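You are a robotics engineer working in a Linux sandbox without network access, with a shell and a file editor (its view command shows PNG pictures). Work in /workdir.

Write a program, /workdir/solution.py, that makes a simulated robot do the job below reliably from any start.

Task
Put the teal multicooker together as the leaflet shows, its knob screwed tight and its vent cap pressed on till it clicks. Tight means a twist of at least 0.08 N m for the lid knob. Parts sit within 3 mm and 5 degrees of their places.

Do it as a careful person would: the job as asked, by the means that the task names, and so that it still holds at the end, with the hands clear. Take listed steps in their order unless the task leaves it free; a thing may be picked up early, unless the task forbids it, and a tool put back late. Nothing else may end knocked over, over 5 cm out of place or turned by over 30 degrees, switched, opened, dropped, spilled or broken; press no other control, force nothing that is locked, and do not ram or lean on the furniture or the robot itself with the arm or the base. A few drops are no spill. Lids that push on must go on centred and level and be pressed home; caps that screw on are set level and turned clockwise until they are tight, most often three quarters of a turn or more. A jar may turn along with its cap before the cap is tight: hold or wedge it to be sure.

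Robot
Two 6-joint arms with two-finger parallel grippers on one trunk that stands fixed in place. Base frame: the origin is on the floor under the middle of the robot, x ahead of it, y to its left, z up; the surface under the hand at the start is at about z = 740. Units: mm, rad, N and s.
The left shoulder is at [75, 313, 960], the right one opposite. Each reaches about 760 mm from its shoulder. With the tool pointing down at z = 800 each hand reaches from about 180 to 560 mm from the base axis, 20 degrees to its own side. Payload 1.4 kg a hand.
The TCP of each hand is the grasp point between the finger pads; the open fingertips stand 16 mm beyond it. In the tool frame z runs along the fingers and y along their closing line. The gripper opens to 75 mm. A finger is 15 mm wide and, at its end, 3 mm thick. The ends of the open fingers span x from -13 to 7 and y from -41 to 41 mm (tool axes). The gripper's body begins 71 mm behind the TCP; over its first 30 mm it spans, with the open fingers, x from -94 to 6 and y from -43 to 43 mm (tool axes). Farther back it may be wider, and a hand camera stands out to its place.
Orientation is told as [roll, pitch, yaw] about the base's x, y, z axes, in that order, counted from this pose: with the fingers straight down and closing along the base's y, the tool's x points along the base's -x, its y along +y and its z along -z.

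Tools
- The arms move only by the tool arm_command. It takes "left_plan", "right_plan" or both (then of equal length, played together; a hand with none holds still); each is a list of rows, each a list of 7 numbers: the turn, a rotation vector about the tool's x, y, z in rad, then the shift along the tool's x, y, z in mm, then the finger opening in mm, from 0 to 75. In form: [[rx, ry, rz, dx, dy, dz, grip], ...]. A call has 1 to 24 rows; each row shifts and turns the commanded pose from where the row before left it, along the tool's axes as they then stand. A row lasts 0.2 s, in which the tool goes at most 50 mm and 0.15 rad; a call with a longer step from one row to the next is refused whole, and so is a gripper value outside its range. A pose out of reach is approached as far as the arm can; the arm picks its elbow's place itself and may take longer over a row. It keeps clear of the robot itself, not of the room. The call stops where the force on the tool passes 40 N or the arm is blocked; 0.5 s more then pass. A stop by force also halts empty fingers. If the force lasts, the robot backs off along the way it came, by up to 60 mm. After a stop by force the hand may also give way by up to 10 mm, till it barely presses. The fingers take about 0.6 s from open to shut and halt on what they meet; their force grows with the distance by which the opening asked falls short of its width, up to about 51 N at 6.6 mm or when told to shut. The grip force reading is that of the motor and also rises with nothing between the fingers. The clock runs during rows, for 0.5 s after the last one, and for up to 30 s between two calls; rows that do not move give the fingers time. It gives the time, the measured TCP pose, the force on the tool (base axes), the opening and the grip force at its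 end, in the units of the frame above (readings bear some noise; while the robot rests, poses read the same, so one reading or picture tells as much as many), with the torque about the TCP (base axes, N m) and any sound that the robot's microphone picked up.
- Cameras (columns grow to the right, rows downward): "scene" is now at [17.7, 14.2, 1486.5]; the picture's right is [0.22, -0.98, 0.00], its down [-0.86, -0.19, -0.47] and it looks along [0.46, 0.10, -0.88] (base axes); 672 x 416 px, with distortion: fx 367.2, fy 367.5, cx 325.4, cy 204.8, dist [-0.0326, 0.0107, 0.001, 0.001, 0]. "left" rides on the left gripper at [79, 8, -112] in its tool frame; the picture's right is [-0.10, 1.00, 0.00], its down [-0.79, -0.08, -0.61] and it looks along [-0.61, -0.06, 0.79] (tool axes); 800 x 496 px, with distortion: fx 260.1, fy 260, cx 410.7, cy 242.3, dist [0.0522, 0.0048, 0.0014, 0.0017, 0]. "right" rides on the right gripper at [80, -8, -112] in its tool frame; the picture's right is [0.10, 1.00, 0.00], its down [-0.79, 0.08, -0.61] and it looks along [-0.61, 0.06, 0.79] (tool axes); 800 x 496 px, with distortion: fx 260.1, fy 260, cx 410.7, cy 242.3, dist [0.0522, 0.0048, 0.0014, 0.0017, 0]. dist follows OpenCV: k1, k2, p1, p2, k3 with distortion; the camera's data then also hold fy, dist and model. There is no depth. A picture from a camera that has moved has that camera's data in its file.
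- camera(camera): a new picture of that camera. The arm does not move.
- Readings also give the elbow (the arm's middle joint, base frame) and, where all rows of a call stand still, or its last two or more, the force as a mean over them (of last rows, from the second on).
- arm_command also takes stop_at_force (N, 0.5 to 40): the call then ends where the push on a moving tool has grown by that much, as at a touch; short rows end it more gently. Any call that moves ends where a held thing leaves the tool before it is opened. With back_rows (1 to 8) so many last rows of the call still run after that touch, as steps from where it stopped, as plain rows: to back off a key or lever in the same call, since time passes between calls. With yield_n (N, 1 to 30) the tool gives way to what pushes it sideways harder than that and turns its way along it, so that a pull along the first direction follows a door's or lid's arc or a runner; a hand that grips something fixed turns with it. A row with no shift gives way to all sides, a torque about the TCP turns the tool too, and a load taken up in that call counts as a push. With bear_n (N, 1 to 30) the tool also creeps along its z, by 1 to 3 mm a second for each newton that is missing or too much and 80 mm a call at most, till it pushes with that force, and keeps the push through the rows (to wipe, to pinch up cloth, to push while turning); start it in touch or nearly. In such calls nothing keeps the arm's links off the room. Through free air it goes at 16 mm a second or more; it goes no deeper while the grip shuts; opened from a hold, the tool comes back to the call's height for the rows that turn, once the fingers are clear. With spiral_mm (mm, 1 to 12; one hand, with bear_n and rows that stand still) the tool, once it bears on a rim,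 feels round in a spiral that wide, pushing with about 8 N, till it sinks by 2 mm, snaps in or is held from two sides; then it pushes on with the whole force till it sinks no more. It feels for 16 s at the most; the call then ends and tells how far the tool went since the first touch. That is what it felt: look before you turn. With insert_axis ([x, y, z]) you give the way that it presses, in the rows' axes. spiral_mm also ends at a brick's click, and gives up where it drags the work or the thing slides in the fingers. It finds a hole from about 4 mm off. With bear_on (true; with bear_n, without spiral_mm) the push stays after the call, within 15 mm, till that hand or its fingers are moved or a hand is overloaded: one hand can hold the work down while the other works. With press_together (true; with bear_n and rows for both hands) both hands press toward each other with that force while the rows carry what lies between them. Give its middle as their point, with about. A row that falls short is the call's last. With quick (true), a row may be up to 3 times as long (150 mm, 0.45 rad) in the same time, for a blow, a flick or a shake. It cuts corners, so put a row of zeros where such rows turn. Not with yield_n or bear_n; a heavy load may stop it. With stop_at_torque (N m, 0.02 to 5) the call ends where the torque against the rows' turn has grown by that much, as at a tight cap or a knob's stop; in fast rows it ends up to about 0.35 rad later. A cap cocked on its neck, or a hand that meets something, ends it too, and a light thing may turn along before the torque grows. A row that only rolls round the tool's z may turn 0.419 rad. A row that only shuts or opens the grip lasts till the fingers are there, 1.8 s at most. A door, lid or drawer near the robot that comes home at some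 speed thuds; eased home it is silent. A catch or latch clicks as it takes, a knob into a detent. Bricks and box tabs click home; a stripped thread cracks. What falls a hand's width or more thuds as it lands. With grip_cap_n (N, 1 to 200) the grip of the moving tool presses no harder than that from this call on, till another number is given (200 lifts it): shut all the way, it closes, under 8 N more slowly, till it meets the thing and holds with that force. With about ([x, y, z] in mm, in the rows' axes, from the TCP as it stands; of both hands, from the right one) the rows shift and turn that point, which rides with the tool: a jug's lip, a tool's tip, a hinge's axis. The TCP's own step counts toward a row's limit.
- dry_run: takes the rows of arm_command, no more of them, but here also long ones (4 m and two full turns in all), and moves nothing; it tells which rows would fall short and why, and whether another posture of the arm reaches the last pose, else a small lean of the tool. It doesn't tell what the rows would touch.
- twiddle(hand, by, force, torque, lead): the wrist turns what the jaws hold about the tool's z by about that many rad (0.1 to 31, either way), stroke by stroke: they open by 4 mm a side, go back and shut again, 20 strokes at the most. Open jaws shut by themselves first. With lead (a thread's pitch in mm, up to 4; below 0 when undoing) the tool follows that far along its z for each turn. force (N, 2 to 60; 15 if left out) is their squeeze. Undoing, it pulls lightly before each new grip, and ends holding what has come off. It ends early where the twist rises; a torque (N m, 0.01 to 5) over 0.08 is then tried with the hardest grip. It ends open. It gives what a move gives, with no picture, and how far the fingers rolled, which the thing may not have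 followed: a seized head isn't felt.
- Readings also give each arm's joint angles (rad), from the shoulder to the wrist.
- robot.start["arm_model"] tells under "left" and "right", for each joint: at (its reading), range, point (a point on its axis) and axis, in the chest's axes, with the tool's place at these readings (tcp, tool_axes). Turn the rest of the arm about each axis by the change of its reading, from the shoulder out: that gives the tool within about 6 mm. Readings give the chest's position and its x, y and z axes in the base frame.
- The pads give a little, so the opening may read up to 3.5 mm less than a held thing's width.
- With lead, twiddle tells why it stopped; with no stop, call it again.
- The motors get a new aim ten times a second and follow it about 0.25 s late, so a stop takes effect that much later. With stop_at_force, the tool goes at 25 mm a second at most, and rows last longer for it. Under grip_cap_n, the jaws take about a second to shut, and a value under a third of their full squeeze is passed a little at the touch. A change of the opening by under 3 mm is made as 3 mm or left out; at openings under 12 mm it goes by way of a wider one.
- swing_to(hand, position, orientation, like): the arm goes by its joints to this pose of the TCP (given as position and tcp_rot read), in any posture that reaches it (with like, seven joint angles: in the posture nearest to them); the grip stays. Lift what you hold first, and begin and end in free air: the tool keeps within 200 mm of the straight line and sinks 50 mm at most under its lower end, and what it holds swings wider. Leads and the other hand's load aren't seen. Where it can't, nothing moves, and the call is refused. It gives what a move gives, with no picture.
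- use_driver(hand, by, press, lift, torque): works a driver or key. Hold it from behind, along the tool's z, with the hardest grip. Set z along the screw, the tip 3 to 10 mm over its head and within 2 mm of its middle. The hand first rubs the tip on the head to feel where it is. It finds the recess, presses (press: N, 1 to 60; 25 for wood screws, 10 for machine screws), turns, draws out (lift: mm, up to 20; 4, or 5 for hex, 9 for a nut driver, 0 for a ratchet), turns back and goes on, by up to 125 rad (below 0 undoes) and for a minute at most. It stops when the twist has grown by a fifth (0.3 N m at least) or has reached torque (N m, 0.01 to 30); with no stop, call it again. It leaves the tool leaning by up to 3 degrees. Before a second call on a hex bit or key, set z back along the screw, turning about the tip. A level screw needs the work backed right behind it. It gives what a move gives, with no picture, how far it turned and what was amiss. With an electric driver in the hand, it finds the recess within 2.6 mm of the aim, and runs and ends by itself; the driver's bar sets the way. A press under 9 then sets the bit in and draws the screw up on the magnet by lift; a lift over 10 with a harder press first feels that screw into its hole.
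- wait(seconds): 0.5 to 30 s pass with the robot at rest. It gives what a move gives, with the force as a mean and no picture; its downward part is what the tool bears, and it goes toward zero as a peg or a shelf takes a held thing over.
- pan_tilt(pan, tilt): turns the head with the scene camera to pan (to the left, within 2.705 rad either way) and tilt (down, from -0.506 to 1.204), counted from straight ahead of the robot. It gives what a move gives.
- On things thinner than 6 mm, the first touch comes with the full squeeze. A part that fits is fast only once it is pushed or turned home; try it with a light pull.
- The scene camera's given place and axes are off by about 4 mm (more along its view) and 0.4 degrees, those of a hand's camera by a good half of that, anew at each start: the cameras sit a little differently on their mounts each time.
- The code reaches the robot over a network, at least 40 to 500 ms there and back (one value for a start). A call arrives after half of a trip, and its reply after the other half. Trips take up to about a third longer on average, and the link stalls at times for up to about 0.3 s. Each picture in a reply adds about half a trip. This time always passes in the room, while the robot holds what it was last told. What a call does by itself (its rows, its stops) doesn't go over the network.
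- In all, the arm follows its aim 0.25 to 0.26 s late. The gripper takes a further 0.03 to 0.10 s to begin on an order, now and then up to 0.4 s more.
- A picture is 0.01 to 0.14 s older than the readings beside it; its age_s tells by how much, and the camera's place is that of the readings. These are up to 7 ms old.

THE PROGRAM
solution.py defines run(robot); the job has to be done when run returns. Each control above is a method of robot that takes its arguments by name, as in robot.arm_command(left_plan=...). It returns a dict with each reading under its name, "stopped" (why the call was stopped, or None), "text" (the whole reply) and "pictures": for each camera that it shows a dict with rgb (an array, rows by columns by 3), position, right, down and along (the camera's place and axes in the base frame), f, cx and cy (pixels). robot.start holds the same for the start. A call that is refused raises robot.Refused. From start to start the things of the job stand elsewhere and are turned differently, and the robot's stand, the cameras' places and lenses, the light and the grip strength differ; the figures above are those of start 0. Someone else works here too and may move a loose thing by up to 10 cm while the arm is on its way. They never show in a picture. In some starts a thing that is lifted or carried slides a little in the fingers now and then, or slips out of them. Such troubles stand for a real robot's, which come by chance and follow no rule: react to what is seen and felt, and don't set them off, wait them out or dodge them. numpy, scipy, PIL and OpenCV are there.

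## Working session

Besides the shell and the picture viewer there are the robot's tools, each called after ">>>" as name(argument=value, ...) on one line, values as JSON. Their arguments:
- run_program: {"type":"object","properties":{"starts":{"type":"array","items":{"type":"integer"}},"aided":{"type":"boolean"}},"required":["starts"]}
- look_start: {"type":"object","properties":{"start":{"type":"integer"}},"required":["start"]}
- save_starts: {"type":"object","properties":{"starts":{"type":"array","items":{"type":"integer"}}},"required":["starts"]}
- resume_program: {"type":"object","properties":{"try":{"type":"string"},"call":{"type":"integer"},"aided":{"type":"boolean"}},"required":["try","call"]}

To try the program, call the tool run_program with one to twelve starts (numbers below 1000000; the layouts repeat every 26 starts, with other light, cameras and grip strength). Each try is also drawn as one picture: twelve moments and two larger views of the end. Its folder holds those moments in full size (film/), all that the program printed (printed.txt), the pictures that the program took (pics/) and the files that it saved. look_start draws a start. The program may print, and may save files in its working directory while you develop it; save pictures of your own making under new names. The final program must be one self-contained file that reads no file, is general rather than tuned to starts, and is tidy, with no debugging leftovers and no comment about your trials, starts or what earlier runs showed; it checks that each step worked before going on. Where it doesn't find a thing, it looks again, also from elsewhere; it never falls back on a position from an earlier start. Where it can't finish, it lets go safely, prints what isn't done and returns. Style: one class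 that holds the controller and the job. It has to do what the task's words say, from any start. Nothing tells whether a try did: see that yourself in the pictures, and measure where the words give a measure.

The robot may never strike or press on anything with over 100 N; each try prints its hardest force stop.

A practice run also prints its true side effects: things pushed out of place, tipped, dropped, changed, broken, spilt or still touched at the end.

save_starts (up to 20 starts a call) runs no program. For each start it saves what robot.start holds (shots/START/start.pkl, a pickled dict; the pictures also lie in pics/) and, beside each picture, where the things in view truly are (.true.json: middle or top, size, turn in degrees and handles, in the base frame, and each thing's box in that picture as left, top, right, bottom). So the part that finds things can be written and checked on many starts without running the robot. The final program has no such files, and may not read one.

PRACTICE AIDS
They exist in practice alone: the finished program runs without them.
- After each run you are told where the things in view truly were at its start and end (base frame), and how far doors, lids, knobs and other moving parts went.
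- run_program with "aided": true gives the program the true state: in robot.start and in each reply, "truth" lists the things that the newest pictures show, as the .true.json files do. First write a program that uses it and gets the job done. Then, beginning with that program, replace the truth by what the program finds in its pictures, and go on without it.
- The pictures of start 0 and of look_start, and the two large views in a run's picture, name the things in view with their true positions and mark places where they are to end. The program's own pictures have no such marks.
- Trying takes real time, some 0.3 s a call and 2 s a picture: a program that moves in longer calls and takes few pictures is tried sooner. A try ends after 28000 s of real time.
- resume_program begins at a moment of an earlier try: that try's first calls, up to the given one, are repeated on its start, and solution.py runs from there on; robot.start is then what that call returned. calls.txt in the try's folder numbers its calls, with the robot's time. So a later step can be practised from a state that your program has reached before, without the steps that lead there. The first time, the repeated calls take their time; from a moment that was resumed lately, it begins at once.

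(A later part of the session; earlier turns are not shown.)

```bash
cd /workdir && echo "TZ=$TZ" && ls -ld --time-style=full-iso solution.py final_v*.py src/*.py && ls -ldt --time-style=full-iso runs/* | head -5 && echo '--- newest jobs' && ls -ldt --time-style=full-iso /tmp/bash_jobs.$UID/* | head -7 && echo '--- mk.sh' && cat mk.sh && echo '--- solution.py against final_v4.py' && diff final_v4.py solution.py
```

```text
-rw-r--r-- 1 agent agent 107788 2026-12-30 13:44:44.372322245 +0000 final_v1.py
-rw-r--r-- 1 agent agent 108009 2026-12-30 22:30:52.628471895 +0000 final_v2.py
-rw-r--r-- 1 agent agent 107178 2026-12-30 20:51:28.311068406 +0000 final_v2_untested.py
-rw-r--r-- 1 agent agent 109687 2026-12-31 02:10:48.208944353 +0000 final_v3.py
-rw-r--r-- 1 agent agent 110694 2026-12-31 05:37:31.014682295 +0000 final_v4.py
-rw-r--r-- 1 agent agent 118360 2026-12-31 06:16:36.324956860 +0000 solution.py
-rw-r--r-- 1 agent agent  14050 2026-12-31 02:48:56.695017085 +0000 src/a_head.py
-rw-r--r-- 1 agent agent  34932 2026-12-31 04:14:21.961670579 +0000 src/b_see.py
-rw-r--r-- 1 agent agent  10868 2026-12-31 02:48:56.696165646 +0000 src/c_find.py
-rw-r--r-- 1 agent agent  20133 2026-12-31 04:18:01.801143250 +0000 src/d_plan.py
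-rw-r--r-- 1 agent agent   7478 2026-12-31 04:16:42.473640261 +0000 src/e_move.py
-rw-r--r-- 1 agent agent  23223 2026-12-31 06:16:36.313348542 +0000 src/f_job.py
-rw-r--r-- 1 agent agent     45 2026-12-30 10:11:38.544229285 +0000 src/z_run.py
drwxr-xr-x 4 agent agent 12288 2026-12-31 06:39:21.661784017 +0000 runs/051_start4036
drwxr-xr-x 4 agent agent 12288 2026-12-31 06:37:20.449778904 +0000 runs/051_start4010
drwxr-xr-x 4 agent agent 12288 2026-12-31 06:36:44.513777388 +0000 runs/051_start4006
drwxr-xr-x 4 agent agent  4096 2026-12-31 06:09:37.985708784 +0000 runs/049_start4004
drwxr-xr-x 4 agent agent  4096 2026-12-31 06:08:05.489704883 +0000 runs/049_start4007
--- newest jobs
drwx------ 2 agent agent 4096 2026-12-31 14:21:48.151132886 +0000 /tmp/bash_jobs.1000/268d0148919d
--- mk.sh
#!/bin/bash
# usage: mk.sh [dev files...]  (no args: final program)
cd /workdir && cat src/[a-y]_*.py "$@" > solution.py && python3 -m py_compile solution.py && wc -l solution.py
--- solution.py against final_v4.py
1584a1585
>         wanted = [part, self.parts["lid"]] if part.seated and part.name in LID_WITH else [part]
1590c1591
<             view = self.look(arm.hand, part, *[self.parts["lid"]] * (part.seated and part.name in LID_WITH))
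---
>             view = self.look(arm.hand, *wanted)
1993a1995,2116
> # ---- development hooks
> import pickle, sys, traceback
> np.set_printoptions(precision=1, suppress=True, linewidth=220)
> 
> 
> class Recorder:
>     def __init__(self, robot):
>         self.robot, self.Refused = robot, robot.Refused
>         self.start = robot.start
>         self.log = [("start", {}, self.slim(robot.start))]
> 
>     def slim(self, reply):
>         r = dict(reply)
>         r["pictures"] = {k: {a: b for a, b in v.items() if a != "rgb"} for k, v in r.get("pictures", {}).items()}
>         return r
> 
>     def __getattr__(self, name):
>         def call(**kw):
>             reply = getattr(self.robot, name)(**kw)
>             self.log.append((name, kw, self.slim(reply)))
>             return reply
>         return call
> 
>     def save(self):
>         pickle.dump(self.log, open("log.pkl", "wb"))
> 
> 
> NAMES={'mini multicooker':'cooker','inner pot':'pot','steam rack':'rack','steamer basket':'basket','steel lid':'lid','drip cup':'cup','rice paddle':'paddle','vent cap':'cap','lid knob':'knob'}
> import time as _time
> def instrument(A, rec, pics=True):
>     out = open("trace.txt", "w")
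>     def log(*a): print("%3d" % (len(rec.log) - 1), *a, file=out, flush=True)
>     import builtins
>     globals()["print"] = lambda *a, **k: (builtins.print(*a, **k), log("RECOVER", *a) if a and str(a[0]).startswith("Setback") else None)
>     A.log = log; A.T = {}; A.views = []
>     def wrapm(name, after=None, before=None):
>         f = getattr(A, name)
>         def g(*a, **k):
>             if before: before(*a, **k)
>             r = f(*a, **k)
>             if after: after(r, *a, **k)
>             return r
>         setattr(A, name, g)
>     def rel(p):
>         if p.name not in SEATS or A.parts[SEATS[p.name][0]].pose is None: return ""
>         P = A.place_of(p); d = P[:3, 3] - A.seat_of(p)[:3, 3]
>         if norm(d[:2]) > 30: return ""
>         return "off %s tilt %.1f yaw %.1f" % (d, tilt_of(P) / DEG, wrap(yaw_of(P) - yaw_of(A.seat_of(p)), p.period) / DEG if p.period else 0)
>     A.rel = rel
>     def looked(v, cam, *w):
>         T = {NAMES[t["name"]]: t for t in rec.log[-1][2].get("truth", []) if t["name"] in NAMES} if not isinstance(rec.log[-1][2].get("truth"), dict) else {}
>         A.T.update(T); o = ""
>         for p in {p.name: p for p in w}.values():
>             if p.pose is None: continue
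>             P = A.place_of(p); o += " | %s %s %s" % (p.name, P[:3, 3], rel(p))
>             if p.holder: o += " inhand %s %s" % (p.pose[:3, 3], turn_of(p.pose[:3, :3] @ A.h0.T) / DEG)
>             if p.name in T:
>                 t = T[p.name]; m = carry(P, [p.shape.middle])[0]
>                 o += " ERR %s ttilt %s" % (m - t["centre"], t.get("tilt")) + (" dyaw %.0f" % (wrap(yaw_of(P) - t["yaw"] * DEG, p.period) / DEG) if p.period else "")
>         log("look", cam, " ".join("%s%.2f" % (n[:3], x) for n, x in v.shares.items() if x), o)
>         if pics:
>             im = np.clip(v.rgb[:, :, ::-1] * 0.85, 0, 255).astype(np.uint8)
>             im = cv2.resize(im, None, fx=2, fy=2, interpolation=cv2.INTER_CUBIC)
>             for p in A.known_parts():
>                 if p in w or v.shares.get(p.name):
>                     e = A.edges_of(v, p, A.place_of(p))
>                     if len(e.points):
>                         for u, t in zip(A.pixels(v, carry(invert(A.eye_of(v)) @ A.place_of(p), e.points)), e.trust):
>                             cv2.circle(im, tuple(((u + .5) * 2 - .5).round().astype(int)), 1, (255, 0, 255) if t > .9 else (0, 255, 0), -1)
>             cv2.imwrite("o%03d.jpg" % (len(rec.log) - 1), im)
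>     def dump(*a, **k):
>         st = {k: v for k, v in vars(A).items() if k in ("bounds", "gains", "arms", "parts", "errors", "cover", "front_lead")}
>         kept = {n: (p.grips, p.shape) for n, p in A.parts.items()}
>         for p in A.parts.values(): p.grips = p.shape = None
>         pickle.dump(st, open("s%03d.pkl" % len(rec.log), "wb"))
>         for n, p in A.parts.items(): p.grips, p.shape = kept[n]
>     wrapm("look", looked, dump)
>     def handed(r, part, holder):
>         if holder: A.h0 = part.pose[:3, :3].copy()
>     wrapm("hand_over", handed)
>     def slid(r, arm, tool, *a, **k):
>         log("  slide", arm.hand[0], "miss", A.miss(arm, tool), "bias", (arm.bias * 1000).round().astype(int), "push", arm.push, rel(arm.held) if arm.held else "", "" if r else "STOPPED")
>     wrapm("slide", slid)
>     def called(r, control, **k):
>         lines = [l for l in r["text"].split("\n") if not any(x in l for x in ("_position", "_tcp_rot", "_wrist_force", "_torque", "_finger_gap", "_grasp_force", "_joint angles", "_elbow", "chest", "head pan", "time:", "joints allow", "mean force", "stops so far"))]
>         if any(lines) or r["stopped"]: log("  TEXT", r["stopped"], lines)
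>     wrapm("call", called)
>     def taking(move):
>         part = move.part; log("TAKE", part.name, move.arm.hand, "cost %.1f" % move.cost, "heading", move.grasp[0] * 15, "kind", move.grasp[1] // len(A.TILTS), "tilt %.0f" % (A.TILTS[move.grasp[1] % len(A.TILTS)] / DEG), "spot", None if move.spot is None else move.spot[:2, 3], "yaw %.0f" % (move.yaw / DEG), "t %.0f" % _time.process_time())
>     wrapm("grasp", None, lambda m, **k: taking(m))
>     wrapm("set_down", None, lambda a, s: log("SETDOWN", a.held.name, s[:2, 3]))
>     wrapm("centred", lambda r, p, *a: log("CENTRED", p.name, r, (p.pose - A.parts["cooker"].pose)[:2, 3], "true", trueoff(p.name), trueoff("pot")))
>     def trueoff(n):
>         if n not in A.T or "cooker" not in A.T: return None
>         c = A.T["cooker"]; C = upright(c["centre"], c["yaw"] * DEG) @ frame((0, 2.5, 0))
>         return np.array(A.T[n]["centre"][:2]) - C[:2, 3]
>     wrapm("insert", None, lambda m: log("INSERT", m.part.name)); wrapm("stand_down", None, lambda m: log("STAND", m.part.name)); wrapm("release", None, lambda *a: log("LETGO"))
>     wrapm("adopt", lambda r, v, p, f: log("FOUND", v.camera, p.name, p.pose[:3, 3], "yaw %.0f share %.2f" % (yaw_of(p.pose) / DEG, f.share), A.T.get(p.name, {}).get("centre")))
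>     wrapm("find_on_seat", lambda r, v, p: log("ONSEAT", v.camera, p.name, None if p.pose is None else rel(p), p.seated))
>     wrapm("check_front", lambda r, v: log("FRONT", v.camera, "%.0f yaw %.0f" % (A.front_lead, yaw_of(A.place_of(A.parts["cooker"])) / DEG), A.T.get("cooker", {}).get("yaw")))
>     wrapm("find_table", lambda r, m: log("TABLE", vars(r)))
>     wrapm("wiggle", lambda r, arm, place, h, radii: log("  WIGGLED", A.n1 - A.n0, rel(arm.held)) if A.n1 > A.n0 else None, lambda *a: setattr(A, "n0", A.n1))
>     A.n1 = 0; wrapm("drive", lambda *a, **k: setattr(A, "n1", A.n1 + 1))
>     wrapm("forget", None, lambda p: log("FORGET", p.name))
>     wrapm("set_fingers", lambda r, arm, o: log("  fingers", o, arm.gap))
>     wrapm("travel", lambda r, arm, q: log("  travel", arm.hand, q * 100, "bias", arm.bias * 1000))
> 
> 
> def endcheck(A, rec):
>     T = {NAMES[t["name"]]: t for t in rec.camera(camera="scene").get("truth", []) if t["name"] in NAMES}
>     if "cooker" not in T: return
>     T = {**A.T, **T}
>     c = T["cooker"]; C = upright(c["centre"], c["yaw"] * DEG) @ frame((0, 2.5, 0))
>     want = dict(pot=(0, 822), rack=(0, 808), basket=(0, 870), lid=(0, 909), cap=(VENT_X, 913), knob=(0, 935), cup=(-HOLDER_X, 801), paddle=(HOLDER_X, 842))
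>     o = "END"
>     for n, (x, z) in want.items():
>         if n in T:
>             t = T[n]; d = carry(invert(C), [t["centre"]])[0]
>             o += " %s[%.1f %+d%s%s]" % (n[:3], np.hypot(d[0] - x, d[1]), t["centre"][2] - z, " y%+d" % (wrap((t["yaw"] - c["yaw"]) * DEG, PERIODS[n]) / DEG) if n in PERIODS else "", " t%s" % t["tilt"] if t.get("tilt") else "")
>     A.log(o)
> 
> 
1995c2118,2124
<     Assembler(robot).run()
---
>     rec = Recorder(robot)
>     A = Assembler(rec); instrument(A, rec)
>     try:
>         A.run()
>         endcheck(A, rec)
>     finally:
>         rec.save()
```

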